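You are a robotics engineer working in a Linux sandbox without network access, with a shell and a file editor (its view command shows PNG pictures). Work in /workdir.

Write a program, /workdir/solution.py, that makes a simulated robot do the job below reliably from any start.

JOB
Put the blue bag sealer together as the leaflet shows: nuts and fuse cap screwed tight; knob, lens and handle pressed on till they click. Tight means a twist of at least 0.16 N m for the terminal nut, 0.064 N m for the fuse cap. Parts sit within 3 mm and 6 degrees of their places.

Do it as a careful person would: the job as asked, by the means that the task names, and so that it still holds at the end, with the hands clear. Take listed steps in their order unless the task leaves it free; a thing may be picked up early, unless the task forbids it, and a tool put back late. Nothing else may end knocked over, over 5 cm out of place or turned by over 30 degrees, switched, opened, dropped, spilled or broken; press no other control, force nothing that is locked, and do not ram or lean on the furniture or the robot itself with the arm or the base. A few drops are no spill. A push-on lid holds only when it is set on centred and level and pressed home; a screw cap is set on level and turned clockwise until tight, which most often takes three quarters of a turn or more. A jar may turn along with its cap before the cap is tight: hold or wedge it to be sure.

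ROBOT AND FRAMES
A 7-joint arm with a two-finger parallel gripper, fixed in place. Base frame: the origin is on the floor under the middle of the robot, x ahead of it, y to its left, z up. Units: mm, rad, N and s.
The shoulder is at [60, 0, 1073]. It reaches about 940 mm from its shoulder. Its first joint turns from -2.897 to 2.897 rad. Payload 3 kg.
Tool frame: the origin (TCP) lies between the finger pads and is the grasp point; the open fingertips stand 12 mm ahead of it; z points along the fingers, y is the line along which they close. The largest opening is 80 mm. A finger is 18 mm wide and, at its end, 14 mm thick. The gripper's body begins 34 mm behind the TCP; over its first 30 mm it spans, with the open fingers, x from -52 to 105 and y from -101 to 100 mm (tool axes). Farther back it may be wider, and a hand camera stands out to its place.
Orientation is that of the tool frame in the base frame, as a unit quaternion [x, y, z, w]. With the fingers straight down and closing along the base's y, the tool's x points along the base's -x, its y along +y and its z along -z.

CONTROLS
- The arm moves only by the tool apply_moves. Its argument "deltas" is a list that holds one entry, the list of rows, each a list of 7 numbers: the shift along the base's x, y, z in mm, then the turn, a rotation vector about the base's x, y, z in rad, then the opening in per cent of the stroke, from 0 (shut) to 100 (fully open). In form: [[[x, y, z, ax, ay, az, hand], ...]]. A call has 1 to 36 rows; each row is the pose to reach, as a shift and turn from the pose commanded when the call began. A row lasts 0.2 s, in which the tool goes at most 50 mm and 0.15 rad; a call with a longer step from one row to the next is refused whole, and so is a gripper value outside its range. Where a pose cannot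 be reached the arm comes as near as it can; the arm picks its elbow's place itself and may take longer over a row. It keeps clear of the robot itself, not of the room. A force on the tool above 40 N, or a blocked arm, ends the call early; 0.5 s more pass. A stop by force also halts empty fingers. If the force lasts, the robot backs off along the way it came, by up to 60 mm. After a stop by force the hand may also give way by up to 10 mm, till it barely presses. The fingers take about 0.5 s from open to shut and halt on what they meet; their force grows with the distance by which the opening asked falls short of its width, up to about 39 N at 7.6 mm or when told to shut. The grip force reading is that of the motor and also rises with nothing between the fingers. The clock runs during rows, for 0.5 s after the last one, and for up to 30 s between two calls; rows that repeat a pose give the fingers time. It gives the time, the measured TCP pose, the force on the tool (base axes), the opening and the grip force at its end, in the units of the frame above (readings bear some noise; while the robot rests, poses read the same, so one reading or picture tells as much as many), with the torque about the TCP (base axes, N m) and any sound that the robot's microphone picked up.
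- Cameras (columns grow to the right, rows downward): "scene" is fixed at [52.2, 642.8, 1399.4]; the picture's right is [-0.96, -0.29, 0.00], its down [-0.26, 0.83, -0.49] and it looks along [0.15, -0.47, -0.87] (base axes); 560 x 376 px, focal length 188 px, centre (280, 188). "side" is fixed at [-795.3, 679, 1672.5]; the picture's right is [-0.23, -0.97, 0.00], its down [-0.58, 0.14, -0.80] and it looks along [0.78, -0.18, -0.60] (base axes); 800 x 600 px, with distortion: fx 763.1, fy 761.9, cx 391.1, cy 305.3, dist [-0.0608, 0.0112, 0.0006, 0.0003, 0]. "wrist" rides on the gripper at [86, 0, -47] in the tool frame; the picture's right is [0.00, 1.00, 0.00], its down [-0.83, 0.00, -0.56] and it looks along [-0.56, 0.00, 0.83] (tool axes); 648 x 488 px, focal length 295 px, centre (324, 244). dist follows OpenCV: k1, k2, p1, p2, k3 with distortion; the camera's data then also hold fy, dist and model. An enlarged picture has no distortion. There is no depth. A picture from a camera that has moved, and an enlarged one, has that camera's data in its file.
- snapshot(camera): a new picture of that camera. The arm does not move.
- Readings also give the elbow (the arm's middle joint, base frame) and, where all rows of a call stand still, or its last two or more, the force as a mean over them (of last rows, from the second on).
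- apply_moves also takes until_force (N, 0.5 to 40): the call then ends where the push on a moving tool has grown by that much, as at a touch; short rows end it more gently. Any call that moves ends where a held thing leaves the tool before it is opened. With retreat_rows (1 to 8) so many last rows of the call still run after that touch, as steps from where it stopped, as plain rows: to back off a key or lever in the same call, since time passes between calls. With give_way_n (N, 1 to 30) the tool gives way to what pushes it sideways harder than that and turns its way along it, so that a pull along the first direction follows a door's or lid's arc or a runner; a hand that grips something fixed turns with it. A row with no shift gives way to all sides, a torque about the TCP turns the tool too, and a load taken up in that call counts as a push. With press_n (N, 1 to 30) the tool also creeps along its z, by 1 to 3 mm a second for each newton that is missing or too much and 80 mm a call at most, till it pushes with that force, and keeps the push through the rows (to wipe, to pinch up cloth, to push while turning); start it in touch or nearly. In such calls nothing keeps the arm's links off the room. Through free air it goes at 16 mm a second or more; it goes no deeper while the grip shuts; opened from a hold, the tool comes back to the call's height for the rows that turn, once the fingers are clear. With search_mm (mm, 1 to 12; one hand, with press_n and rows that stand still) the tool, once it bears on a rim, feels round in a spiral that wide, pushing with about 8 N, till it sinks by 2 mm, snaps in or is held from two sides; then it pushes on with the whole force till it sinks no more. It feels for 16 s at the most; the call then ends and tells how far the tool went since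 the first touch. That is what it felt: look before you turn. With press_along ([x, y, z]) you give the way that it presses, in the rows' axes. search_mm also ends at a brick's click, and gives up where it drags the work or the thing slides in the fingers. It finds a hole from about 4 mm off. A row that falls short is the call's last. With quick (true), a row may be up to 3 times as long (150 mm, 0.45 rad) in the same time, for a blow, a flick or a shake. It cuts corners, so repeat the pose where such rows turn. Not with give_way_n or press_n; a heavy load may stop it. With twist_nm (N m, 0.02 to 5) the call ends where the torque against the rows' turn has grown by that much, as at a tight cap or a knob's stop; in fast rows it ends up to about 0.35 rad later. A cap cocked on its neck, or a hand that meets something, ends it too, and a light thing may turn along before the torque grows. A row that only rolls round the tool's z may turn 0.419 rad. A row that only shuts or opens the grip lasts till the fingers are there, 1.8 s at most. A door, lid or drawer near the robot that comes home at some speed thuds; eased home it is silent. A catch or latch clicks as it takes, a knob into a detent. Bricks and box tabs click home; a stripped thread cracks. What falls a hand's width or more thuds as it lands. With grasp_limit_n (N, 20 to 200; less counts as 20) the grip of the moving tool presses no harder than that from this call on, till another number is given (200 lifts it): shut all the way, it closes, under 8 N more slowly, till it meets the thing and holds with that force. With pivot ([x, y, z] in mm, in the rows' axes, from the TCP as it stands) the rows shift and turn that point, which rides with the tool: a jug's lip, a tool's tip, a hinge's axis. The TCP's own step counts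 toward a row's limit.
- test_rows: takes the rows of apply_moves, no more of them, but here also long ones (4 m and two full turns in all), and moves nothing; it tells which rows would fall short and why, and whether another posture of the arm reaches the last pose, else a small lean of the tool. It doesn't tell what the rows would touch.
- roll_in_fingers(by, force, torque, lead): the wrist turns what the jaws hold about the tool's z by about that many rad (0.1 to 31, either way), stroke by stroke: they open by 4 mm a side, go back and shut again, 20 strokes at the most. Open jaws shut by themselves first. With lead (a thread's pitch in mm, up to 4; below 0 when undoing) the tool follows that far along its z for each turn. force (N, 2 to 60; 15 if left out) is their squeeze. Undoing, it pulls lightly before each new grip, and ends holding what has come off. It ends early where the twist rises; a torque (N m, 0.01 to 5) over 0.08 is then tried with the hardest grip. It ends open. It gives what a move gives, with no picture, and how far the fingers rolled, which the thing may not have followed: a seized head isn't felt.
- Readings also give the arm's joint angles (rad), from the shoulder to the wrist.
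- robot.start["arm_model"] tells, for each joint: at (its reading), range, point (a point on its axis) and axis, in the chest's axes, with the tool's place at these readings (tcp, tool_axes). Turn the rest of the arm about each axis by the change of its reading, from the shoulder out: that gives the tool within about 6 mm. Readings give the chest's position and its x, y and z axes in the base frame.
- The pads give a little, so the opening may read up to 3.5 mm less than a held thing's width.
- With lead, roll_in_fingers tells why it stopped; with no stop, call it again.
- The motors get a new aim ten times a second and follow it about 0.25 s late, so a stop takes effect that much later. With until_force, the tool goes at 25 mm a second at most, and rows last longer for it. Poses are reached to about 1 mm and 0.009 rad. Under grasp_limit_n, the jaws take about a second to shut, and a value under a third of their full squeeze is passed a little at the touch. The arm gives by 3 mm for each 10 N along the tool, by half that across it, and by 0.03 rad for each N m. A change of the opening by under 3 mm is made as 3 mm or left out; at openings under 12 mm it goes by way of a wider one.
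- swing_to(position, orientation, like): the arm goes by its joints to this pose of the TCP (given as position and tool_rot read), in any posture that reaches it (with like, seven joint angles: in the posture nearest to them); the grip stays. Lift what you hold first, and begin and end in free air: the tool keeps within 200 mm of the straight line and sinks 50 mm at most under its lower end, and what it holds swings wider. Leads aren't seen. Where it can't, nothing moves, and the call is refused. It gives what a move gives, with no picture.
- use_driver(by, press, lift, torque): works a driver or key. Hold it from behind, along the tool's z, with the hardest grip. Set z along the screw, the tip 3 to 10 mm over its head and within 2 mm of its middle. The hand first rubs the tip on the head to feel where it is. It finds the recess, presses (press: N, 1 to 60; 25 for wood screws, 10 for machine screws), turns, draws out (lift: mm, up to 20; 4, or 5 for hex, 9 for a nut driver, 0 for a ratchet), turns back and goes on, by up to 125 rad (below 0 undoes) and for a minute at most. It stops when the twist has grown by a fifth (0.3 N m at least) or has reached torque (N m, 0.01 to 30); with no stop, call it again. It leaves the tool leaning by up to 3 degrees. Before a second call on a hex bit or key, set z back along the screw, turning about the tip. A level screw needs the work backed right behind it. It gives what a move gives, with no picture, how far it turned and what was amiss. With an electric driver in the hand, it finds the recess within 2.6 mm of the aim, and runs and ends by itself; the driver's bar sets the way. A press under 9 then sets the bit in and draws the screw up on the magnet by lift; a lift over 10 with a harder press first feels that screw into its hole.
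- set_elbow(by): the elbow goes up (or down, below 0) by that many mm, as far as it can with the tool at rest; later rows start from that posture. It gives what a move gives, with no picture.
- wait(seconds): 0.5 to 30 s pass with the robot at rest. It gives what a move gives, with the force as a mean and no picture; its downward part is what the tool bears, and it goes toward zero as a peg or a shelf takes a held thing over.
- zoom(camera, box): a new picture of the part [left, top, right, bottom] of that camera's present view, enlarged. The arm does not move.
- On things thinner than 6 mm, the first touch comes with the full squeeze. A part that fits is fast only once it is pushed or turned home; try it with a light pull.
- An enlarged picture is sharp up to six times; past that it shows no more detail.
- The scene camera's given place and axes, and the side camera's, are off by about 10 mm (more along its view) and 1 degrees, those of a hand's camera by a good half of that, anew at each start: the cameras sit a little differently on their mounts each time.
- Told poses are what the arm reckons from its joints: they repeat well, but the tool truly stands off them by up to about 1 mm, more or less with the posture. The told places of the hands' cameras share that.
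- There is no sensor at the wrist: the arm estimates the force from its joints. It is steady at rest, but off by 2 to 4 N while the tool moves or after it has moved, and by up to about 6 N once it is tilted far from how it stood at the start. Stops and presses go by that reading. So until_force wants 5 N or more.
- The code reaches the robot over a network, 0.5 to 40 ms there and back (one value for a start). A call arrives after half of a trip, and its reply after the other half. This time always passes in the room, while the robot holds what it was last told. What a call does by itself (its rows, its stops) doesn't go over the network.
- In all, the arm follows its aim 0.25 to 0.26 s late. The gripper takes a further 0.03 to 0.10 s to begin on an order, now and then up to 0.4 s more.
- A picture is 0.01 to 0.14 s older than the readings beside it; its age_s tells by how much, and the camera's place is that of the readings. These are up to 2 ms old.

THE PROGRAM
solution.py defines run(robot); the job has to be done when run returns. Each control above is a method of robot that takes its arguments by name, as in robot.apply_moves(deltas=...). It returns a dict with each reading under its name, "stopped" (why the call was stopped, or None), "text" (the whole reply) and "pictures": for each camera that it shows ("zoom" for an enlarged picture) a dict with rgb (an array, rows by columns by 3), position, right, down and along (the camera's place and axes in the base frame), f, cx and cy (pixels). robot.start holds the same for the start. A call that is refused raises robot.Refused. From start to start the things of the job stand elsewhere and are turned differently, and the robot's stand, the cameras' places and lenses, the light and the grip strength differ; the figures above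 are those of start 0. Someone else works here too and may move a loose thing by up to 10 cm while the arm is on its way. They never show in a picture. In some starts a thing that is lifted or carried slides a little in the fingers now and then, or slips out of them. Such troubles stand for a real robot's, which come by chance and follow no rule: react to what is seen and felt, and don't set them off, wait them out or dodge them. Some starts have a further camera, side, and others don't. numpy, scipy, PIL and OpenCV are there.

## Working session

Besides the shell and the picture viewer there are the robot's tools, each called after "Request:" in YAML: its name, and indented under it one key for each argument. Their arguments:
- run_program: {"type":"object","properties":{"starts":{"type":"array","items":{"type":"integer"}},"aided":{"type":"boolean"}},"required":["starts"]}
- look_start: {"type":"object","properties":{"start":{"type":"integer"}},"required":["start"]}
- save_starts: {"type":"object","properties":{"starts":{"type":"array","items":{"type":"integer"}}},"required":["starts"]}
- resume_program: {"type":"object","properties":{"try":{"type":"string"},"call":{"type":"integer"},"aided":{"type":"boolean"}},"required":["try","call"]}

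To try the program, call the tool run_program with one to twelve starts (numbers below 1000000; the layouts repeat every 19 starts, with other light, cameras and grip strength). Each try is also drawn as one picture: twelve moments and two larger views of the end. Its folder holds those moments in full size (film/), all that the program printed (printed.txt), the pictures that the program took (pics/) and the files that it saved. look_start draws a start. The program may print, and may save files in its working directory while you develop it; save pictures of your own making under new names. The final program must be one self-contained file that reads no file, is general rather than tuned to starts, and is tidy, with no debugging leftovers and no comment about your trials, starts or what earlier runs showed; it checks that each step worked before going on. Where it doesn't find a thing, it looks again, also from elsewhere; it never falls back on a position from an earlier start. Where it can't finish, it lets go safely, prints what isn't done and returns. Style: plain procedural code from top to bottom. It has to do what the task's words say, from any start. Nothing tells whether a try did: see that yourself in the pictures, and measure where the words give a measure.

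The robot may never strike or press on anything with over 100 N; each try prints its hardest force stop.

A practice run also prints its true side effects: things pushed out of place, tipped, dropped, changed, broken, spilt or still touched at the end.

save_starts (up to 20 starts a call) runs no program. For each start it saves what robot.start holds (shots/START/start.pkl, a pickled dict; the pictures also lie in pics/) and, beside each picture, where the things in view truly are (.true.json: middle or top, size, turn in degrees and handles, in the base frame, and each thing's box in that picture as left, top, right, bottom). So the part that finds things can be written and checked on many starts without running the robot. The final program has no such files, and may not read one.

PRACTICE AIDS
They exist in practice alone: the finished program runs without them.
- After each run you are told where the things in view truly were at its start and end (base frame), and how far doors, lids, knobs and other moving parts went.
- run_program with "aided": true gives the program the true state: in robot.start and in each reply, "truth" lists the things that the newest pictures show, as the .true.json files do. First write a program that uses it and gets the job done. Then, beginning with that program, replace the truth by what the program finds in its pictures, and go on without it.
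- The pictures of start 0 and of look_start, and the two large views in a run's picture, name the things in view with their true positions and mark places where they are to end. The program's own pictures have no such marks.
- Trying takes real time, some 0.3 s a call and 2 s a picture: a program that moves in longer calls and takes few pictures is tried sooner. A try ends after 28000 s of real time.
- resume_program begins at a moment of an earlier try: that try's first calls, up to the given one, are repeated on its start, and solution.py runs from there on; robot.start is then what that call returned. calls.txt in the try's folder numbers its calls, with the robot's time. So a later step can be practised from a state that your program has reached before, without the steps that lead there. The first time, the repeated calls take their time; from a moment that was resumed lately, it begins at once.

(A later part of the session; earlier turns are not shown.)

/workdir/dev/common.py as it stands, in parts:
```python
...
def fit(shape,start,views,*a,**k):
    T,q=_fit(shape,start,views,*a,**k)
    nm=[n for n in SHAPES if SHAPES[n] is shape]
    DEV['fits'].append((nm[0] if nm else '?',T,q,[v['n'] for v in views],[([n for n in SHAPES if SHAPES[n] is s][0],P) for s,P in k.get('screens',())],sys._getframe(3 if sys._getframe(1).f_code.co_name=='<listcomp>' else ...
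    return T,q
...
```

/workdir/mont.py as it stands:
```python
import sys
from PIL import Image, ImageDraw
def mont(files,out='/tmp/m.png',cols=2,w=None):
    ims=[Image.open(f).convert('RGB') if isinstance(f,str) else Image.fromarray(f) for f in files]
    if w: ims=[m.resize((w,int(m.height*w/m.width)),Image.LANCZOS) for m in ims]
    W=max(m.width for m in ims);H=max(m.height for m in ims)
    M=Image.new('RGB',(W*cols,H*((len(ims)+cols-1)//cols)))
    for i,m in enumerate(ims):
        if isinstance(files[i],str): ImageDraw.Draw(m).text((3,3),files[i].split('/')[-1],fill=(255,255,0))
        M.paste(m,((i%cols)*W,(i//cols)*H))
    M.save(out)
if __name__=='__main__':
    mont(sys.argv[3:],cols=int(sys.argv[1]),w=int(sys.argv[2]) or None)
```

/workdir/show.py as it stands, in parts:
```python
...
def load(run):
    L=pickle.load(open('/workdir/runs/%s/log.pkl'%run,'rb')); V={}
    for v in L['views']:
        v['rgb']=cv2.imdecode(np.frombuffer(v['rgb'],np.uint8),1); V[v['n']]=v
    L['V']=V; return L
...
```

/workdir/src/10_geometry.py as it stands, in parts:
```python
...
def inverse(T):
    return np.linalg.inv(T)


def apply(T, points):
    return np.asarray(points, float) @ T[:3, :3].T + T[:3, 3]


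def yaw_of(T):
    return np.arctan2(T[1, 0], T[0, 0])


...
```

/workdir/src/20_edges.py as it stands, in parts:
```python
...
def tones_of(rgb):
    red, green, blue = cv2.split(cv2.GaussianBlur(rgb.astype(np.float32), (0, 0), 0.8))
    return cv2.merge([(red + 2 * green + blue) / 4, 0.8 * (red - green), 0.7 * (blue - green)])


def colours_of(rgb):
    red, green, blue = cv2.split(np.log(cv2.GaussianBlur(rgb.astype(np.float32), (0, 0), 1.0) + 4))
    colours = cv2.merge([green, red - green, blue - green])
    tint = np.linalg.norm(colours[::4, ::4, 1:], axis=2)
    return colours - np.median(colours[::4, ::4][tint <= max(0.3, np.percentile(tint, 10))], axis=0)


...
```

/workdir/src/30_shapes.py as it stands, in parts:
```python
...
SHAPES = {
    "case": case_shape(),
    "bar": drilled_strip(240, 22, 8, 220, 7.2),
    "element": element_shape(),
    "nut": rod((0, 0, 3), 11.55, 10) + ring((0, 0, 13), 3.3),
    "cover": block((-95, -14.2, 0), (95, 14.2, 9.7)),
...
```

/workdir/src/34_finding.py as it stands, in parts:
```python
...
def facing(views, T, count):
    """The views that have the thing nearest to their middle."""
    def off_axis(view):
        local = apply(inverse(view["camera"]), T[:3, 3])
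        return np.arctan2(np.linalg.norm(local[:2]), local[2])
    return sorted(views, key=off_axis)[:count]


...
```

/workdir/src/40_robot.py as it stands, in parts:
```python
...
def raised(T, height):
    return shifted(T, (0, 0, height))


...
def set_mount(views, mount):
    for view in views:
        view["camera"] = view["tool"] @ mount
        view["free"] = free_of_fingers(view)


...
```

```bash
cd /workdir && ./py show.py 020_start7 356 358 360 372; cp /tmp/m.png /tmp/m7.png; grep -A12 "## fuse$" runs/020_start7/dev.txt | head -3 | cut -c1-100; ./py show.py 020_start5 204 209 217 221
```

```text
356 []
358 []
360 [('arm', 0.34, 'pin_down'), ('arm', 0.22, 'pin_down'), ('pin', 0.27, 'pin_down')]
372 [('fuse', 0.55, 'pin_down'), ('fuse', 0.53, 'pin_down')]
## fuse
   choice [ 0.  0. 32.] lean/roll -0.00 0.00 gap 7.5 0.1s
   look#354 False 0.10 0.10 None at None
204 [('lens', 0.78, 'pin_down'), ('lens', 0.89, 'pin_down')]
209 [('lens', 0.7, 'fit_near_or_far'), ('lens', 0.48, 'fit_near_or_far')]
217 [('tray', 0.76, 'pin_down'), ('nut', 0.9, 'pin_down'), ('nut', 0.9, 'pin_down')]
221 [('arm', 0.26, 'pin_down'), ('arm', 0.28, 'pin_down'), ('arm', 0.37, 'pin_down')]
```

View /tmp/m7.png

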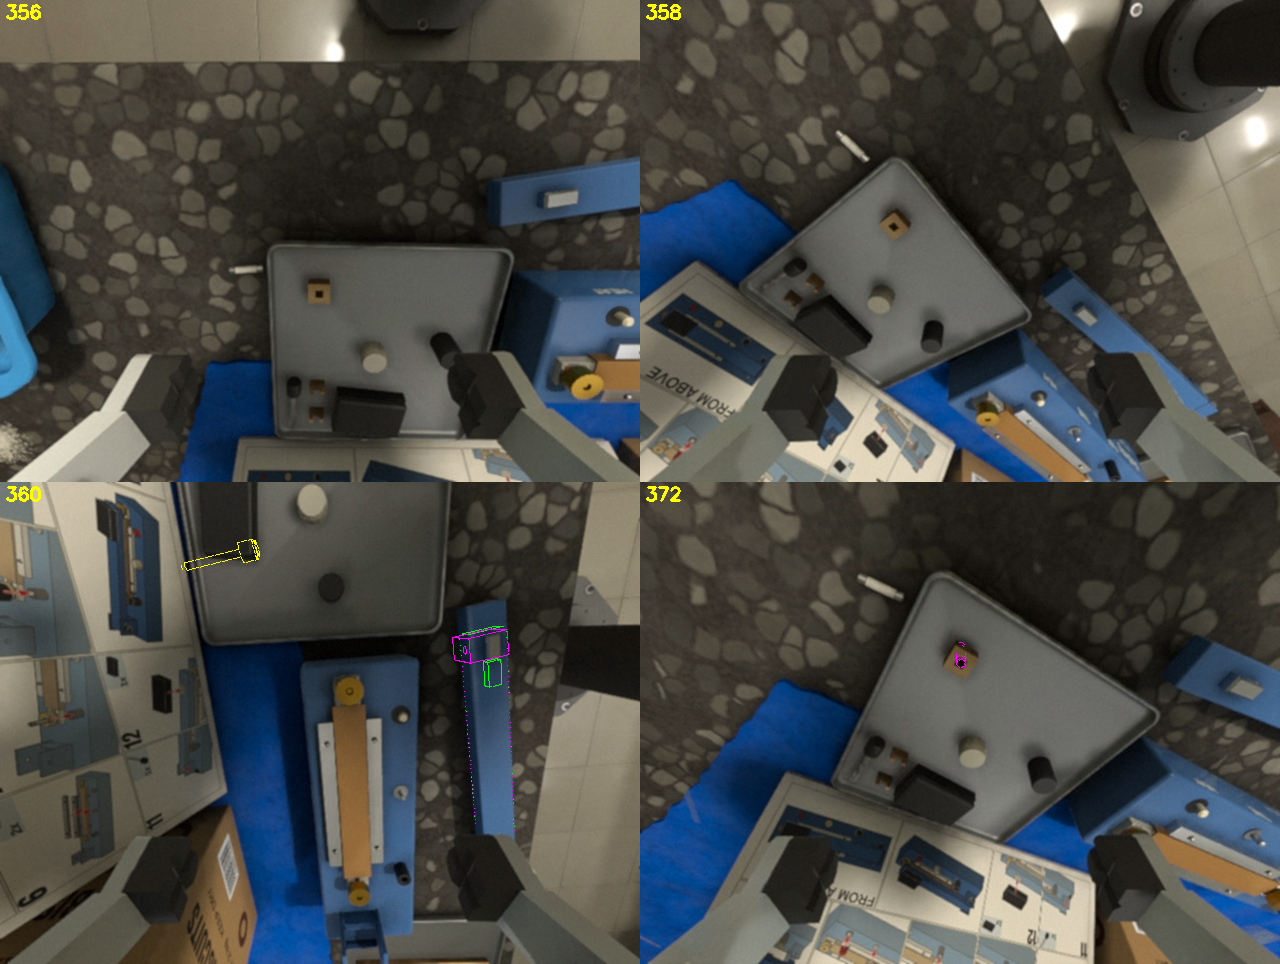

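```bash
cd /workdir && grep -A34 "## pressure arm" runs/020_start7/dev.txt | cut -c1-190; grep -A64 "## pressure arm" runs/020_start9/dev.txt | grep -v "case#\|look#" | cut -c1-150; grep -h "grip True" runs/020_*/dev.txt | awk '{print $4}' | sort -n | uniq -c | awk '{printf "%s×%s ", $2,$1}'
```

```text
## pressure arm
   choice [20.  0. 31.] lean/roll -0.00 0.00 gap 4.6 0.0s
   look#470 True 0.65 0.65 [1.9 0.6 1.2] [ 0  0 -1] at [  59.9 -141.3    2. ] [  0   0 153]
   choice [20.  0. 31.] lean/roll -0.00 0.00 gap 4.0 0.0s
   look#472 True 0.65 0.68 [ 0.1  0.2 -0.3] [0 0 0] at [  60.  -141.1    1.7] [  0   0 154]
  grip True w 35.7 force 33.5 at [  79.6 -138.4   32.3 heading -2.99 wrist 0.88
   held#477 True 0.67 0.67 [-0.1  0.2 -0.4] [-2  4  0] w 35.7
   transport True [ 19.8  11.3 151.9] 2.4s
   held#479 True 0.69 0.70 [ 0.2  0.2 -0.8] [ 1 -7 -1] w 35.7
   case#479 True 0.48 0.69 [-7.5  1.5  0. ] [  0   0 -11]
   held#481 True 0.71 0.71 [ 0.1  0.  -0.1] [ 1 -1  0] w 35.7
   case#481 True 0.61 0.75 [ 3.9 -1.7 -0.3] [ 0  0 12]
   held#483 True 0.71 0.71 [0. 0. 0.] [1 0 0] w 35.7
   case#483 True 0.86 0.47 [ 0.2  0.1 -0.1] [0 0 1]
  #484 apply {'until_force': 8.0} [ 19.4  11.8 119.3] F [0.5, -0.9, 0.7] w 35.7 | stopped in row 14: touch
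  #485 apply {'until_force': 8.0} [ 19.1  11.9 119.3] F [0.4, -0.6, -0.5] w 35.7 | stopped in row 3: touch
   held#486 True 0.52 0.71 [-4.5 -0.   2.3] [  0 126   1] w 35.7
   held#488 True 0.61 0.61 [ 1.4 -0.   0.6] [0 6 0] w 35.7
   case#488 True 0.69 0.66 [3.3 0.3 0.5] [0 0 0]
   held#490 True 0.61 0.61 [ 0.1 -0.  -0. ] [ 0 -1  0] w 35.7
   case#490 True 0.69 0.69 [-0.2 -0.1  0.2] [0 0 0]
   held#492 True 0.48 0.49 [ 0.2  0.  -0.2] [ 0 -2  0] w 35.7
   case#492 True 0.74 0.74 [ 0.2 -0.1  0.1] [0 0 1]
   held#494 True 0.62 0.61 [-0.2 -0.   0.1] [0 1 0] w 35.7
   case#494 True 0.71 0.71 [0.1 0.3 0.1] [ 0  0 -1]
   held#497 True 0.58 0.56 [-0.4 -0.2  0.3] [ 0 13  0] w 35.7
  set_on True [-0.2  0.3  2.4]
   case#502 True 0.67 0.67 [0.1 0.4 0.3] [ 0  0 -2]
   seat#502 17.6 0.67 0.67 0.45 0.62 [-4.3  1.   7. ] [-2 68  1]
  INSPECT arm False 0.67 0.67 0.45 0.62 [-4.3  1.   7. ] [-2 68  1]
   TRUE blue pressure arm [-0.7 12.1 96.4] yaw 0 tilt 2 [ 70. 124.]
   choice [20.  0. 31.] lean/roll -0.00 0.00 gap 19.0 0.0s
   look#504 True 0.46 0.63 [ 5.  -0.8 -3.5] [ -4 -20   9] at [ 0.5 12.3 74.1] [-6 48 10]
   choice [20.  0. 31.] lean/roll -0.00 0.00 gap 17.8 0.0s
   look#506 True 0.63 0.62 [-2.3  0.1  0. ] [  5 -10  -1] at [-1.8 12.4 74.3] [-1 38  9]
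## pressure arm
   choice [-10.   0.  31.] lean/roll -0.00 -0.15 gap 1.9 0.4s
   choice [10.  0. 31.] lean/roll 0.12 -0.15 gap 3.1 0.3s
  grip True w 35.9 force 39.4 at [  -9.2 -135.1   32.6 heading 2.94 wrist 0.52
   held#479 True 0.59 0.59 [-0.6 -0.2  1.4] [-2 12  1] w 35.9
   transport True [  9.4  12.2 151.3] 2.6s
   held#481 True 0.47 0.50 [ 0.  0. -0.] [-2 -1 -1] w 35.9
   held#483 True 0.49 0.43 [ 0.  0. -0.] [-2  0 -1] w 35.9
   held#485 True 0.52 0.52 [ 0.1 -0.1 -0.1] [-2 -1  0] w 35.9
   held#487 True 0.53 0.51 [-0.2 -0.1 -0.4] [0 8 1] w 35.9
  set_on True [-0.2  0.5 -0.2]
   seat#492 8.5 0.70 0.69 0.53 0.52 [3.4 0.5 4.5] [ -1 -23  -3]
  INSPECT arm False 0.70 0.69 0.53 0.52 [3.4 0.5 4.5] [ -1 -23  -3]
   TRUE blue pressure arm [ 0.5 12.5 93.2] yaw 0 tilt 0 [ 70. 116.]
   choice [20.  0. 31.] lean/roll -0.00 0.00 gap 15.2 0.0s
   choice [20.  0. 31.] lean/roll -0.00 0.00 gap 11.8 0.0s
  grip True w 35.9 force 39.2 at [ 20.1  13.  100.6 heading -3.14 wrist 0.78
   held#501 True 0.66 0.67 [-0.2  0.1  0.4] [-1 19  3] w 35.9
   transport True [ 19.6  12.1 152.5] 0.6s
   held#503 True 0.68 0.68 [-0.1  0.   0. ] [0 1 0] w 35.9
   held#505 True 0.65 0.65 [-0.   0.   0.1] [0 1 0] w 35.9
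  #506 apply {'until_force': 8.0} [ 19.8  11.4 116.7] F [0.8, -0.6, 0.3] w 35.9 | stopped in row 15: touch
   held#508 True 0.64 0.66 [-1.  -0.   0.5] [ 1 57  0] w 35.9
  set_on True [-0.2  0.3  1.2]
   seat#513 inf 0.71 0.70 0.50 0.54 None
  INSPECT arm False 0.71 0.70 0.50 0.54 None
   TRUE blue pressure arm [-0.3  9.7 92.9] yaw -1 tilt 0 [ 70. 116.]
  !! LOOK_FOR pressure arm
  spotted [('stand', (356, -141, 4, -0.01)), ('tray', (297, -69, 0, -0.03)), ('arm', None), ('pin', (359, -44, 17, -0.04)), ('handle', (251, 4, 4, 0.5
  found [-0.1 10.5 70.6] [  0  -1 -18]
   TRUE blue pressure arm [ 0.  10.3 92.9] yaw -1 tilt 0 [ 70. 116.]
   choice [20.  0. 31.] lean/roll -0.00 0.00 gap 9.7 0.0s
   choice [20.  0. 31.] lean/roll -0.00 0.00 gap 11.8 0.0s
  grip True w 35.9 force 39.0 at [ 20.9  10.  101.7 heading 3.13 wrist 0.77
   held#538 True 0.72 0.67 [-1.9  0.2 -0.8] [ 1 28  2] w 35.9
   transport True [ 20.5  11.7 153.6] 0.6s
   held#540 True 0.70 0.67 [-0.2  0.1  0. ] [1 2 0] w 35.9
   held#542 True 0.69 0.66 [-0.1  0.1  0.1] [1 2 0] w 35.9
   held#544 True 0.69 0.66 [ 0.1  0.  -0.1] [ 2 -2  1] w 35.9
  #545 apply {'until_force': 8.0} [ 20.2  11.7 117.9] F [0.4, -0.9, 2.1] w 35.9 | stopped in row 15: touch
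  #546 apply {'until_force': 8.0} [ 20.2  12.  117.9] F [-0.3, -1.2, 1.4] w 35.9 | stopped in row 4: touch
   held#547 True 0.45 0.69 [-2.3 -0.2  3.9] [  0 150  -2] w 35.9
   held#549 True 0.59 0.54 [-0.7  0.1 -0.8] [-1 21  4] w 35.9
   held#551 True 0.56 0.54 [-0. -0. -0.] [0 0 0] w 35.9
   held#553 True 0.59 0.57 [ 0.1 -0.   0. ] [ 0 -2  0] w 35.9
4.8×3 4.9×1 5.0×4 5.1×2 5.3×1 5.4×1 11.8×3 12.0×2 12.5×1 14.4×1 15.7×3 15.8×5 15.9×1 16.0×4 16.2×1 18.6×1 18.9×1 21.3×2 21.5×5 21.7×1 21.8×1 22.0×3 22.1×1 22.2×5 22.4×1 23.4×1 23.8×1 24.0×5 24.1×1 24.2×1 24.3×1 27.7×1 27.8×2 35.7×8 35.8×25 35.9×11 37.0×1 37.8×1 
```

```bash
cd /workdir && ./py show.py 020_start7 479 483 486 502
```

```text
479 [('arm', 0.7, 'fit_near_or_far'), ('case', 0.48, 'fit_near_or_far'), ('case', 0.69, 'fit_near_or_far')]
483 [('arm', 0.71, 'fit_near_or_far'), ('case', 0.86, 'fit_near_or_far'), ('case', 0.47, 'fit_near_or_far')]
486 [('arm', 0.52, 'fit_near_or_far'), ('arm', 0.71, 'fit_near_or_far')]
502 [('case', 0.67, 'fit_near_or_far'), ('arm', 0.45, 'fit_near_or_far'), ('arm', 0.62, 'fit_near_or_far')]
```

View /tmp/m.png

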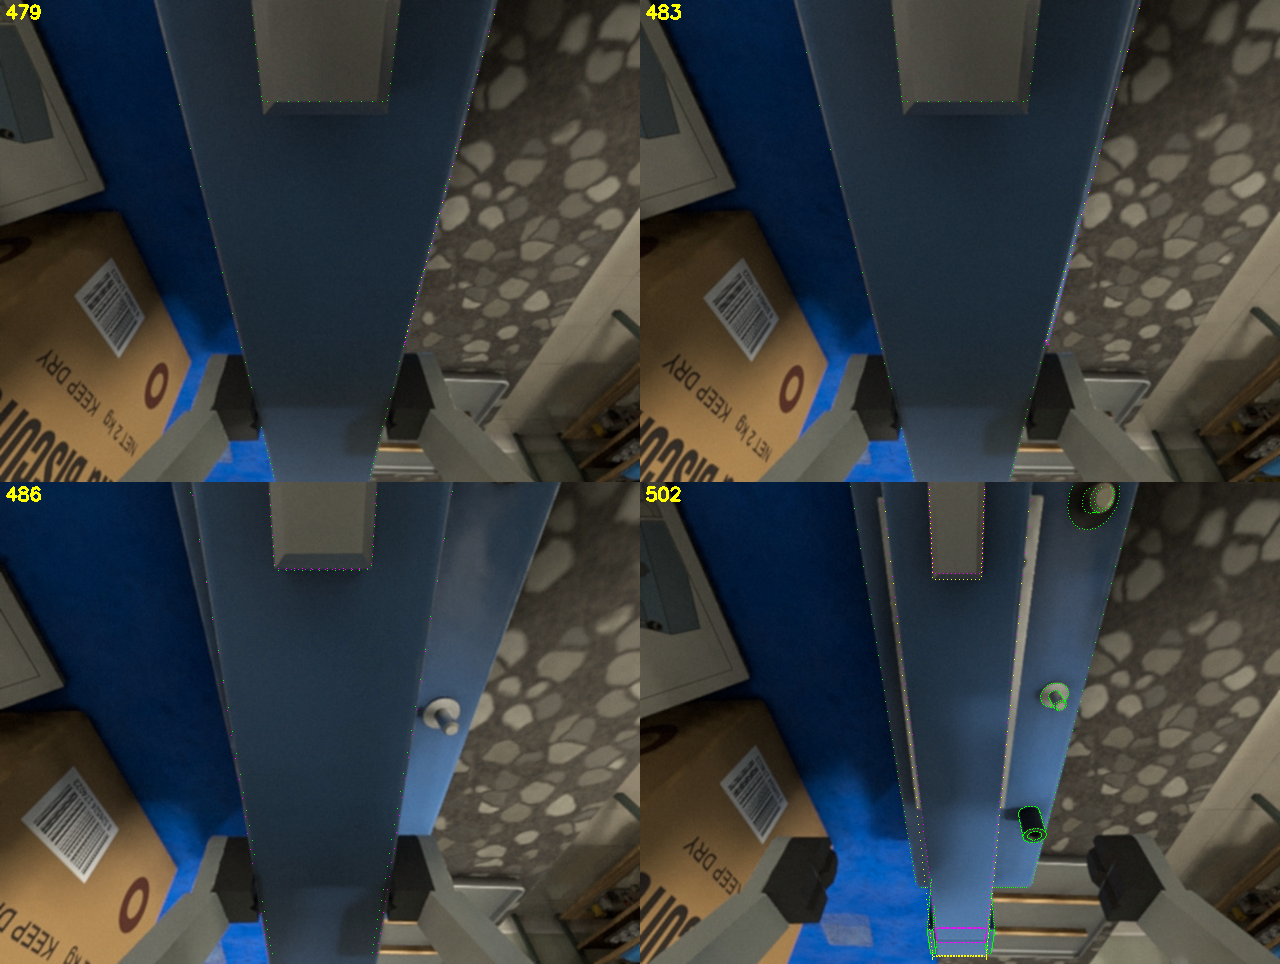

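```bash
cd /workdir && grep -A60 "## hinge pin" runs/020_start9/dev.txt | cut -c1-150 | head -44
```

```text
## hinge pin
   choice [ 0. -3.  3.] lean/roll -0.00 0.00 gap 5.0 0.0s
   look#579 True 0.62 0.62 [-0.1  0.9 -2.8] [ 0  0 -2] at [358.5 -44.1  14.3] [  0   0 -39]
   choice [ 0. -3.  3.] lean/roll -0.00 0.00 gap 2.3 0.0s
   look#581 True 0.57 0.62 [ 0.1 -1.1  2.6] [0 0 9] at [358.5 -45.2  17. ] [  0   0 -30]
  grip True w 14.4 force 39.4 at [358.3 -48.1  20.1 heading 1.54 wrist -0.31
   held#586 True 0.61 0.61 [-0.2  0.3 -0.2] [13  0  7] w 14.1
   transport True [-137.9  -82.6  131.1] 5.3s
   held#589 True 0.56 0.56 [ 0.1 -0.1  0.1] [-4  0  0] w 14.1
   case#589 True 0.70 0.69 [-0.4 -0.7 -0.1] [0 0 0]
   held#591 True 0.69 0.69 [ 0.  -0.4  0.2] [0 0 0] w 14.1
   case#591 True 0.62 0.62 [ 0.2  0.1 -0.2] [0 0 0]
   held#593 True 0.69 0.69 [ 0.  -0.1  0.1] [-1  0  0] w 14.1
   case#593 True 0.65 0.65 [-0.2  0.3 -0.3] [0 0 1]
  #594 apply {'until_force': 8.0} [-137.8  -21.1   99.1] F [-3.1, -2.9, -0.9] w 14.1 | stopped in row 26: touch
   held#595 False 0.33 0.33 [ 0. -0.  0.] [0 0 0] w 14.1
  set_on True [ 0.1 -0.4  0.1]
   case#600 True 0.76 0.76 [-0.  -0.4  0.2] [ 0  0 -1]
   seat#600 inf 0.76 0.76 0.43 0.42 None
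  INSPECT pin False 0.76 0.76 0.43 0.42 None
   TRUE hinge pin [-137.3    9.7   95.1] yaw 0 tilt 90 [ 85. 105.]
  !! LOOK_FOR hinge pin
   case#608 True 0.66 0.66 [-0.1  0.   0.2] [ 0  0 -1]
  spotted [('stand', (357, -140, 4, -0.02)), ('tray', (298, -69, 0, -0.03)), ('pin', None), ('handle', (251, 5, 4, 0.52))]
   case#626 True 0.68 0.68 [ 0.   0.1 -0.1] [0 0 1]
  spotted [('stand', (356, -141, 3, -0.02)), ('tray', (298, -69, 0, -0.03)), ('pin', None), ('handle', (251, 4, 4, 0.53))]
TROUBLE the hinge pin is not in sight
END ['hinge pin', 'handle'] real 1532
```

```bash
cd /workdir && ./py show.py 020_start9 581:pin 593 595 600:pin
```

```text
581 [('pin', 0.57, 'pin_down'), ('pin', 0.62, 'pin_down')]
593 [('pin', 0.69, 'fit_near_or_far'), ('case', 0.65, 'fit_near_or_far'), ('case', 0.65, 'fit_near_or_far')]
595 [('pin', 0.33, 'fit_near_or_far'), ('pin', 0.33, 'fit_near_or_far')]
600 [('pin', 0.43, 'fit_near_or_far'), ('pin', 0.42, 'fit_near_or_far')]
```

View /tmp/m.png

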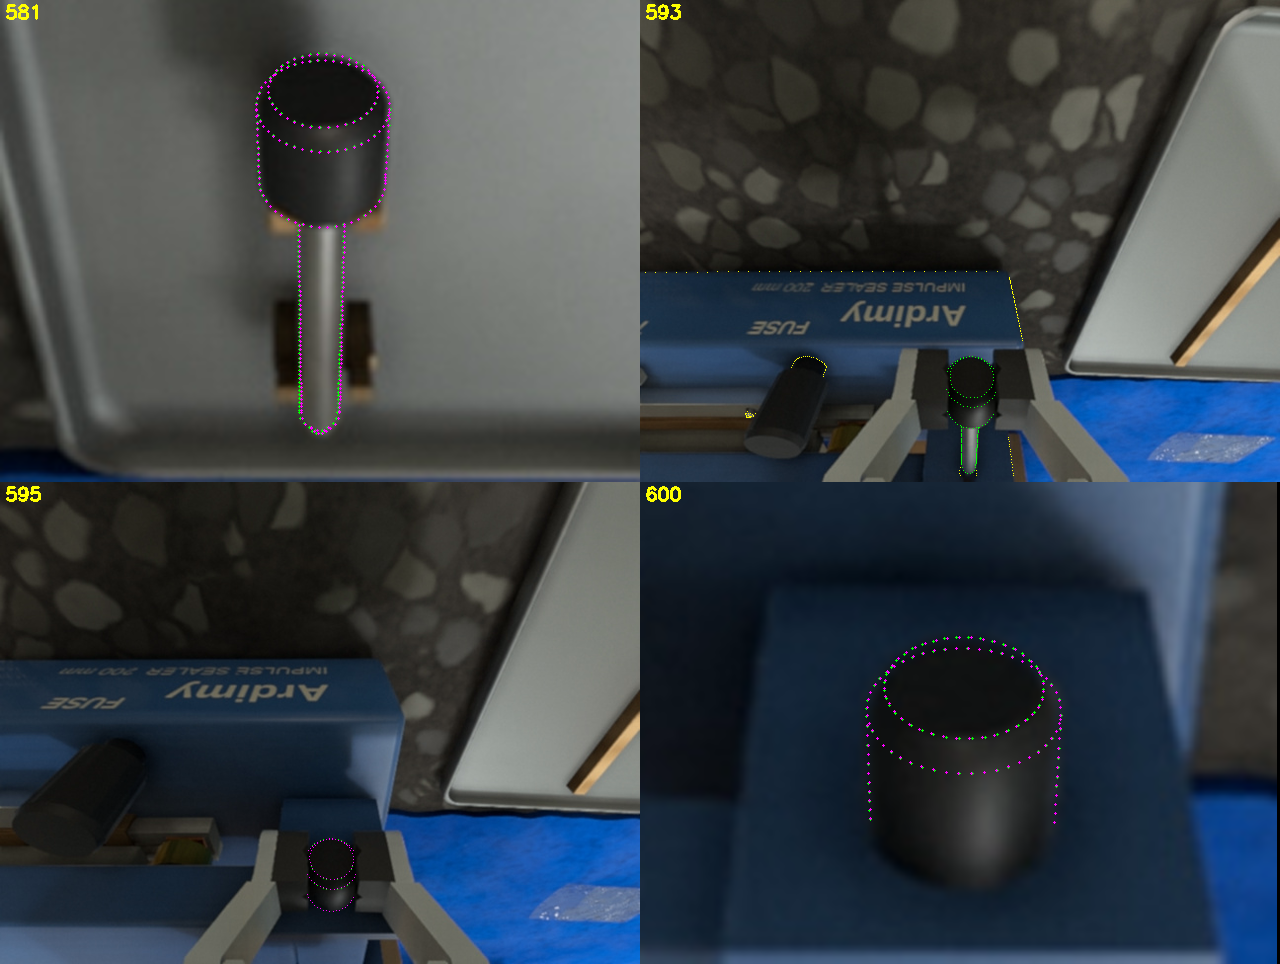

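```bash
cd /workdir && cat > scratch/t_tray.py <<'EOF'
from show import *
np.set_printoptions(suppress=True,precision=1,linewidth=200)
for s in (5,7,8,9,10,11,12,13,16,18):
    L=load('020_start%d'%s); st=pickle.load(open('runs/020_start%d/state_0.pkl'%s,'rb'))
    ov=pickle.load(open('runs/020_start%d/overview.pkl'%s,'rb'))
    for v in ov: v.update(tones=tones_of(v['rgb']),colours=colours_of(v['rgb']))
    set_mount(ov,st['mount'])
    tr={}
    for v in ov:
        for t in L['V'][v['n']]['truth'] or []: tr[t['name']]=t
    T=[t for t in st['things'] if t['name']=='tray'][0]['pose']; C=st['case']
    t=tr['knob tray']; c=tr['blue sealer case']
    loc=lambda p: apply(inverse(C),p)
    T0=raised(T,C[2,3]-T[2,3]); T1,q=fit(SHAPES['tray'],T0,facing(ov,T0,3),(3,3,.01,.001,.001,.03),reach=3)
    print(s,'size',t['size'],'true',loc(t['centre']),'case',loc(c['centre']),'fit',loc(T[:3,3]),'z0',loc(T1[:3,3]),round(q,2),'yaw',round(t['yaw']-np.degrees(yaw_of(T1)),1))
    if s==5: print([ (k,v['size']) for k,v in tr.items()])
    k=[n for n in tr if 'tray' in n and n!='knob tray']
    b=[t for t in st['things'] if t['name']=='bar'][0]['pose']
    for n in k: print('     ',n,tr[n]['size'],apply(inverse(b),tr[n]['centre']),round(tr[n]['yaw']-np.degrees(yaw_of(b)),1))
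EOF
./py scratch/t_tray.py
```

```text
5 size [210.0, 230.0, 20.0] true [309.5 -53.6  10.9] case [ 0.1  0.1 55.5] fit [309.  -53.5  -2.8] z0 [308.3 -53.2   0.5] 0.9 yaw -0.4Traceback (most recent call last):
  File "/workdir/scratch/t_tray.py", line 16, in <module>
    if s==5: print([ (k,v['size']) for k,v in tr.items()])
                        ~^^^^^^^^
KeyError: 'size'
```

```bash
cd /workdir && sed -i "s/(k,v\['size'\]) for k,v in tr.items()/(k,v.get('size')) for k,v in tr.items()/" scratch/t_tray.py && ./py scratch/t_tray.py
```

```text
5 size [210.0, 230.0, 20.0] true [309.5 -53.6  10.9] case [ 0.1  0.1 55.5] fit [309.  -53.5  -2.8] z0 [308.3 -53.2   0.5] 0.9 yaw -0.4
[('blue sealer case', [330.0, 105.0, 110.0]), ('insulating bar', [240.0, 22.0, 8.0]), ('heating element', [236.0, 16.0, 1.0]), ('clamp rail', [160.0, 13.0, 9.0]), ('strip cover', [190.0, 28.0, 10.0]), ('ceramic fuse', [6.0, 6.0, 32.0]), ('blue pressure arm', [300.0, 36.0, 45.0]), ('hinge pin', [16.0, 16.0, 71.0]), ('terminal nut', [23.0, 22.0, 13.0]), ('fuse cap', [23.0, 23.0, 27.0]), ('timer knob', [25.0, 25.0, 17.0]), ('lamp lens', [17.0, 17.0, 15.0]), ('arm handle', [72.0, 46.0, 20.0]), ('knob tray', [210.0, 230.0, 20.0]), ('bag sealer leaflet', [420.0, 193.0, 265.0]), ('strip tray', [280.0, 230.0, 13.0]), ('icing crumb', [11.0, 18.0, 7.0]), ('broken biscuit', [29.0, 26.0, 8.0]), ('crumpled film bag', None)]
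      strip tray [280.0, 230.0, 13.0] [-0.3 84.1 -5.8] -0.1
7 size [210.0, 230.0, 20.0] true [354.3 -78.5  10.5] case [ 1.4  0.1 54.9] fit [350.8 -76.2  -1.9] z0 [352.4 -78.3   0.6] 0.79 yaw -0.3
      strip tray [280.0, 230.0, 13.0] [ 0.9 84.8 -6.5] -0.3
8 size [210.0, 230.0, 20.0] true [301.1 -63.2  10. ] case [-0.5  0.3 55.3] fit [300.7 -63.7   0.4] z0 [300.7 -63.7  -0.4] 0.89 yaw 0.0
      strip tray [280.0, 230.0, 13.0] [-1.  84.8 -5.7] 0.1
9 size [210.0, 230.0, 20.0] true [300.4 -70.1   9.9] case [ 0.9 -0.1 55. ] fit [300.3 -69.7   0.9] z0 [300.  -69.6  -0.1] 0.81 yaw 0.0
      strip tray [280.0, 230.0, 13.0] [-0.6 83.8 -5.5] 0.4
10 size [210.0, 230.0, 20.0] true [298.8 -64.    9.6] case [-0.2  0.6 54.9] fit [299.  -62.6  -1.3] z0 [299.1 -64.6  -0.3] 0.88 yaw 0.0
      strip tray [280.0, 230.0, 13.0] [-0.6 84.6 -5.8] 0.0
11 size [210.0, 230.0, 20.0] true [291.5 -63.1   9.9] case [-0.  -0.3 54.9] fit [292.3 -63.5   0.4] z0 [292.2 -63.4   0. ] 0.84 yaw 0.5
      strip tray [280.0, 230.0, 13.0] [-0.6 84.  -5.7] 0.2
12 size [210.0, 230.0, 20.0] true [329.7 -50.1   9.7] case [ 0.3  0.1 54.4] fit [329.9 -47.9  -2.9] z0 [328.8 -50.4   0.2] 0.86 yaw 0.4
      strip tray [280.0, 230.0, 13.0] [-0.3 84.6 -6.4] 0.0
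13 size [210.0, 230.0, 20.0] true [319.4 -80.5  10.1] case [ 0.6 -0.1 54.7] fit [317.6 -79.   -1.6] z0 [318.9 -81.1   0.4] 0.86 yaw -0.3
      strip tray [280.0, 230.0, 13.0] [ 0.2 83.7 -6.1] 0.5
16 size [210.0, 230.0, 20.0] true [312.8 -52.6  11. ] case [-0.7 -0.1 55.6] fit [312.6 -53.3   0.5] z0 [312.6 -53.3   0.3] 0.93 yaw 0.1
      strip tray [280.0, 230.0, 13.0] [-0.  83.7 -5.5] 0.0
18 size [210.0, 230.0, 20.0] true [335.1 -72.1  10.5] case [ 0.8 -0.5 55.1] fit [335.  -72.4  -3. ] z0 [334.3 -71.9   0.4] 0.84 yaw 0.6
      strip tray [280.0, 230.0, 13.0] [ 0.4 84.  -6. ] -0.5
```

```bash
cd /workdir && for s in 5 7 8 9 10 11; do echo "== $s"; awk '/^## /{h=$0} /left the tool/{print h, substr($0,1,90)} /held#/{ if (match($0,/\[[^]]*\]/)) { s=substr($0,RSTART+1,RLENGTH-2); n=split(s,a," "); m=0; for(i=1;i<=n;i++){v=a[i]<0?-a[i]:a[i]; if(v>m)m=v}; if (m>1.9) print h,$0 } }' runs/019_start$s/dev.txt | head -12; done; echo; for s in 5 7 8 9 10 11 12 13 16 18; do echo "== 020 $s"; awk '/^## /{h=$0} /left the tool/{print h, substr($0,1,90)} /held#/{ if (match($0,/\[[^]]*\]/)) { s=substr($0,RSTART+1,RLENGTH-2); n=split(s,a," "); m=0; for(i=1;i<=n;i++){v=a[i]<0?-a[i]:a[i]; if(v>m)m=v}; if (m>1.5 && h !~ /pressure/) print h,$0 } }' runs/020_start$s/dev.txt | head -12; done
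```

```text
== 5
## strip cover   #211 apply {} [-243.3  -50.8  160.2] F [-1.2, 0.4, -0.9] w 0.0 | stopped in row 6: the h
## strip cover    held#212 False 0.21 0.73 [-14.6  -0.2  17. ] [  0 325  -2] w 0.0
## strip cover    held#245 True 0.53 0.44 [-0.7  0.7 -2.6] [-1 35  9] w 27.8
## strip cover    held#266 True 0.37 0.66 [-0.2 -0.9  6.6] [  3 -73  10] w 28.0
## strip cover    held#268 True 0.58 0.58 [2.  0.4 2.1] [  1 -18   7] w 28.0
## strip cover    held#273 True 0.51 0.70 [-0.1  0.2  3. ] [ 0 20 -7] w 28.0
## strip cover    held#323 True 0.43 0.57 [ 1.  -0.1 -4.8] [   0 -117    1] w 27.7
## strip cover    held#336 True 0.57 0.71 [-0.3 -0.4  3.2] [ 0 39  5] w 27.7
## strip cover    held#386 True 0.54 0.52 [2.  0.8 3.3] [ -1 -71  -7] w 28.3
== 7
## insulating bar   #26 apply {} [-34.3 -40.1 160.2] F [0.7, -0.5, 0.6] w 0.0 | stopped in row 12: the held 
== 8
## fuse    held#234 True 0.52 0.66 [-5.5  8.9 -3.9] [78 45  0] w 5.3
== 9
== 10
## terminal nut by the hinge    held#85 True 0.73 0.76 [-0.1  0.1 -2.5] [ 0 -1  0] w 21.0
## terminal nut at the free end    held#199 True 0.86 0.88 [-0.4 -0.4 -2.3] [-2  1  0] w 21.2
## back clamp rail   #302 apply {} [-300.5   39.7  159.7] F [1.7, 1.0, -0.5] w 0.0 | stopped in row 4: the he
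== 11
## heating element   #46 apply {} [ -9.1  -8.2 160.1] F [2.0, -0.3, -0.9] w 0.0 | stopped in row 11: the held

== 020 5
## lamp lens    held#283 True 0.37 0.57 [-0.1  6.8 -6.6] [-92  -1   0] w 15.8
## lamp lens    held#393 True 0.42 0.51 [-0.6  6.1 -3.7] [-63  -2   0] w 16.2
## lamp lens    held#513 True 0.38 0.48 [ 1.8  7.1 -6.4] [-29   8   0] w 15.7
== 020 7
## terminal nut by the hinge   #127 apply {} [ 244.3 -123.3   42.1] F [1.5, -1.2, -1.6] w 0.0 | stopped in row 12: the 
## terminal nut at the free end    held#219 True 0.78 0.78 [1.7 0.1 0.4] [ 1 -1  0] w 24.3
## strip cover    held#295 True 0.51 0.51 [ 0.5  0.2 -2.2] [  0 -43  -6] w 27.7
== 020 8
## fuse    held#109 True 0.64 0.79 [ 0.5 -1.2  2.4] [27 18  0] w 5.3
== 020 9
== 020 10
## pressure arm   #274 apply {} [ 30.9  11.9 128.4] F [1.3, 1.1, -1.3] w 0.0 | stopped in row 5: the held 
== 020 11
## front clamp rail    held#308 True 0.59 0.81 [-0.4 -0.2 -3.9] [  1 -71   4] w 12.0
## lamp lens    held#448 True 0.52 0.46 [-2.1 -0.1  0.4] [0 0 0] w 16.0
== 020 12
## fuse    held#116 True 0.50 0.58 [-1.7  7.7 -5. ] [-29  -8   0] w 5.4
## lamp lens    held#205 True 0.57 0.35 [-1.8 -0.  -0.4] [ 1 -1  0] w 16.0
== 020 13
== 020 16
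== 020 18
```

```bash
cd /workdir && grep -h "INSPECT" runs/01[6-9]_*/dev.txt runs/020_*/dev.txt | awk '{k=$2" "$3; m=$6>$7?$6:$7; a[k]=a[k]" "m} END{for(k in a) print k":"a[k]}' | sort | cut -c1-230; for p in "fuse$" "fuse cap" "timer knob" "lamp lens"; do echo "$p:"; for f in runs/020_*/dev.txt; do awk -v p="^## $p" '/^## /{on=($0 ~ p)} on&&/held#/{printf "%s/%s ", $3,$4}' $f | cut -c1-60; done | head -10; done
```

```text
arm False: 0.52 0.35 0.53 0.49 0.74 0.60 0.76 0.69 0.65 0.73 0.77 0.75 0.75 0.65 0.76 0.73 0.80 0.80 0.77 0.76 0.77 0.77 0.79 0.76 0.80 0.76 0.81 0.76 0.80 0.86 0.83 0.79 0.86 0.87 0.88 0.82 0.89 0.62 0.59 0.64 0.67 0.61 0.63 0.54
arm True: 0.71
bar False: 0.17 0.17 0.13 0.16 0.16 0.16
bar True: [-0.6 [-0.7 [ [-0.2 0.97 0.95 0.99 0.95 0.89 0.98 0.96 0.96
cap True: 0.59 0.61 0.69 0.56 0.66 0.67 0.70 0.76 0.75 0.70 0.59
cover False: 0.53 0.70 0.57 0.69 0.81 0.62
cover True: [-1. [-0.9 [-0.1 0.86 0.87 0.81 0.83 0.80 0.81
element False: 0.40
element True: [-0.5 [-0.9 [-0.4 [-0.6 0.93 0.88 0.96 0.92 0.89 0.85 0.91 0.86
fuse True: 0.78 0.74 0.76 0.74 0.74 0.72 0.76 0.73 0.75 0.68 0.72
knob True: 0.75 0.73 0.81 0.70 0.81 0.79 0.77 0.85 0.83 0.77 0.69
lens False: 0.59
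lens True: 0.76 0.76 0.78 0.75 0.77 0.73 0.78 0.86 0.77 0.76
nut False: [-0.3
nut True: [ [0.2 [ [ [ [ [ [ 0.85 0.85 0.84 0.85 0.94 0.89 0.82 0.80 0.80 0.78 0.74 0.79 0.77 0.74 0.74 0.80 0.78
pin False: 0.43
rail False: [-2.3 0.36 0.37 0.37 0.41 0.41 0.37
rail True: [0.4 [ [ [0.8 [0.7 0.94 0.94 0.90 0.92 0.92 0.92 0.88 0.89 0.87 0.91
fuse$:
0.78/0.80 0.66/0.70 0.70/0.74 0.69/0.73 0.70/0.73 0.58/0.59 
0.73/0.64 0.65/0.54 0.68/0.67 0.52/0.57 
0.64/0.65 0.70/0.71 0.70/0.65 0.50/0.58 
0.77/0.79 0.63/0.62 0.71/0.62 0.71/0.61 0.68/0.67 0.72/0.66 
0.74/0.80 0.64/0.67 0.66/0.63 0.65/0.65 0.67/0.65 0.67/0.65 
0.80/0.80 0.68/0.69 0.76/0.71 0.59/0.48 
0.77/0.76 0.78/0.72 0.75/0.68 0.77/0.67 0.78/0.69 0.68/0.50 
0.64/0.79 0.63/0.60 0.67/0.59 0.51/0.56 
0.72/0.77 0.71/0.71 0.73/0.66 0.73/0.61 0.73/0.57 0.63/0.64 
fuse cap:
0.76/0.74 0.61/0.60 0.63/0.63 0.51/0.51 
0.70/0.70 0.40/0.40 0.45/0.45 0.50/0.50 
0.78/0.77 0.58/0.55 0.51/0.49 0.57/0.54 0.51/0.51 
0.74/0.74 0.57/0.55 0.59/0.59 0.52/0.51 0.53/0.53 
0.73/0.45 0.50/0.50 0.49/0.49 0.50/0.42 
0.77/0.78 0.57/0.57 0.60/0.60 0.58/0.58 
0.83/0.83 0.65/0.65 0.65/0.65 0.64/0.61 
0.69/0.69 0.59/0.59 0.60/0.60 0.60/0.60 0.52/0.52 
0.64/0.64 0.49/0.47 0.49/0.49 0.51/0.49 0.48/0.47 0.51/0.35 
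timer knob:
0.72/0.67 0.62/0.62 0.61/0.61 0.64/0.64 0.72/0.72 
0.68/0.68 0.60/0.59 0.54/0.54 0.57/0.55 
0.61/0.60 0.62/0.61 0.59/0.59 0.62/0.62 
0.67/0.59 0.63/0.59 0.65/0.64 0.64/0.64 0.66/0.66 
0.59/0.58 0.64/0.64 0.63/0.60 0.64/0.61 
0.85/0.83 0.87/0.87 0.86/0.86 0.86/0.86 0.86/0.86 0.86/0.86 
0.70/0.68 0.66/0.65 0.65/0.61 0.64/0.63 0.67/0.67 
0.74/0.73 0.63/0.63 0.64/0.65 0.72/0.72 
0.73/0.73 0.61/0.61 0.60/0.60 0.60/0.59 0.61/0.61 0.63/0.57 
lamp lens:
0.41/0.42 0.56/0.44 0.61/0.50 0.61/0.52 
0.52/0.46 0.54/0.53 0.57/0.54 0.58/0.58 
0.57/0.35 0.57/0.63 0.58/0.61 0.57/0.64 0.61/0.65 
0.56/0.47 0.61/0.58 0.64/0.62 0.61/0.61 
0.59/0.57 0.60/0.55 0.59/0.58 0.60/0.61 0.57/0.58 0.57/0.54 
0.83/0.82 0.81/0.71 0.77/0.71 0.77/0.70 0.76/0.75 
0.70/0.48 0.46/0.51 0.50/0.51 0.37/0.57 0.55/0.43 0.57/0.47 
0.49/0.43 0.56/0.54 0.60/0.44 0.59/0.54 0.54/0.51 
0.55/0.58 0.52/0.42 0.58/0.42 0.49/0.51 
```

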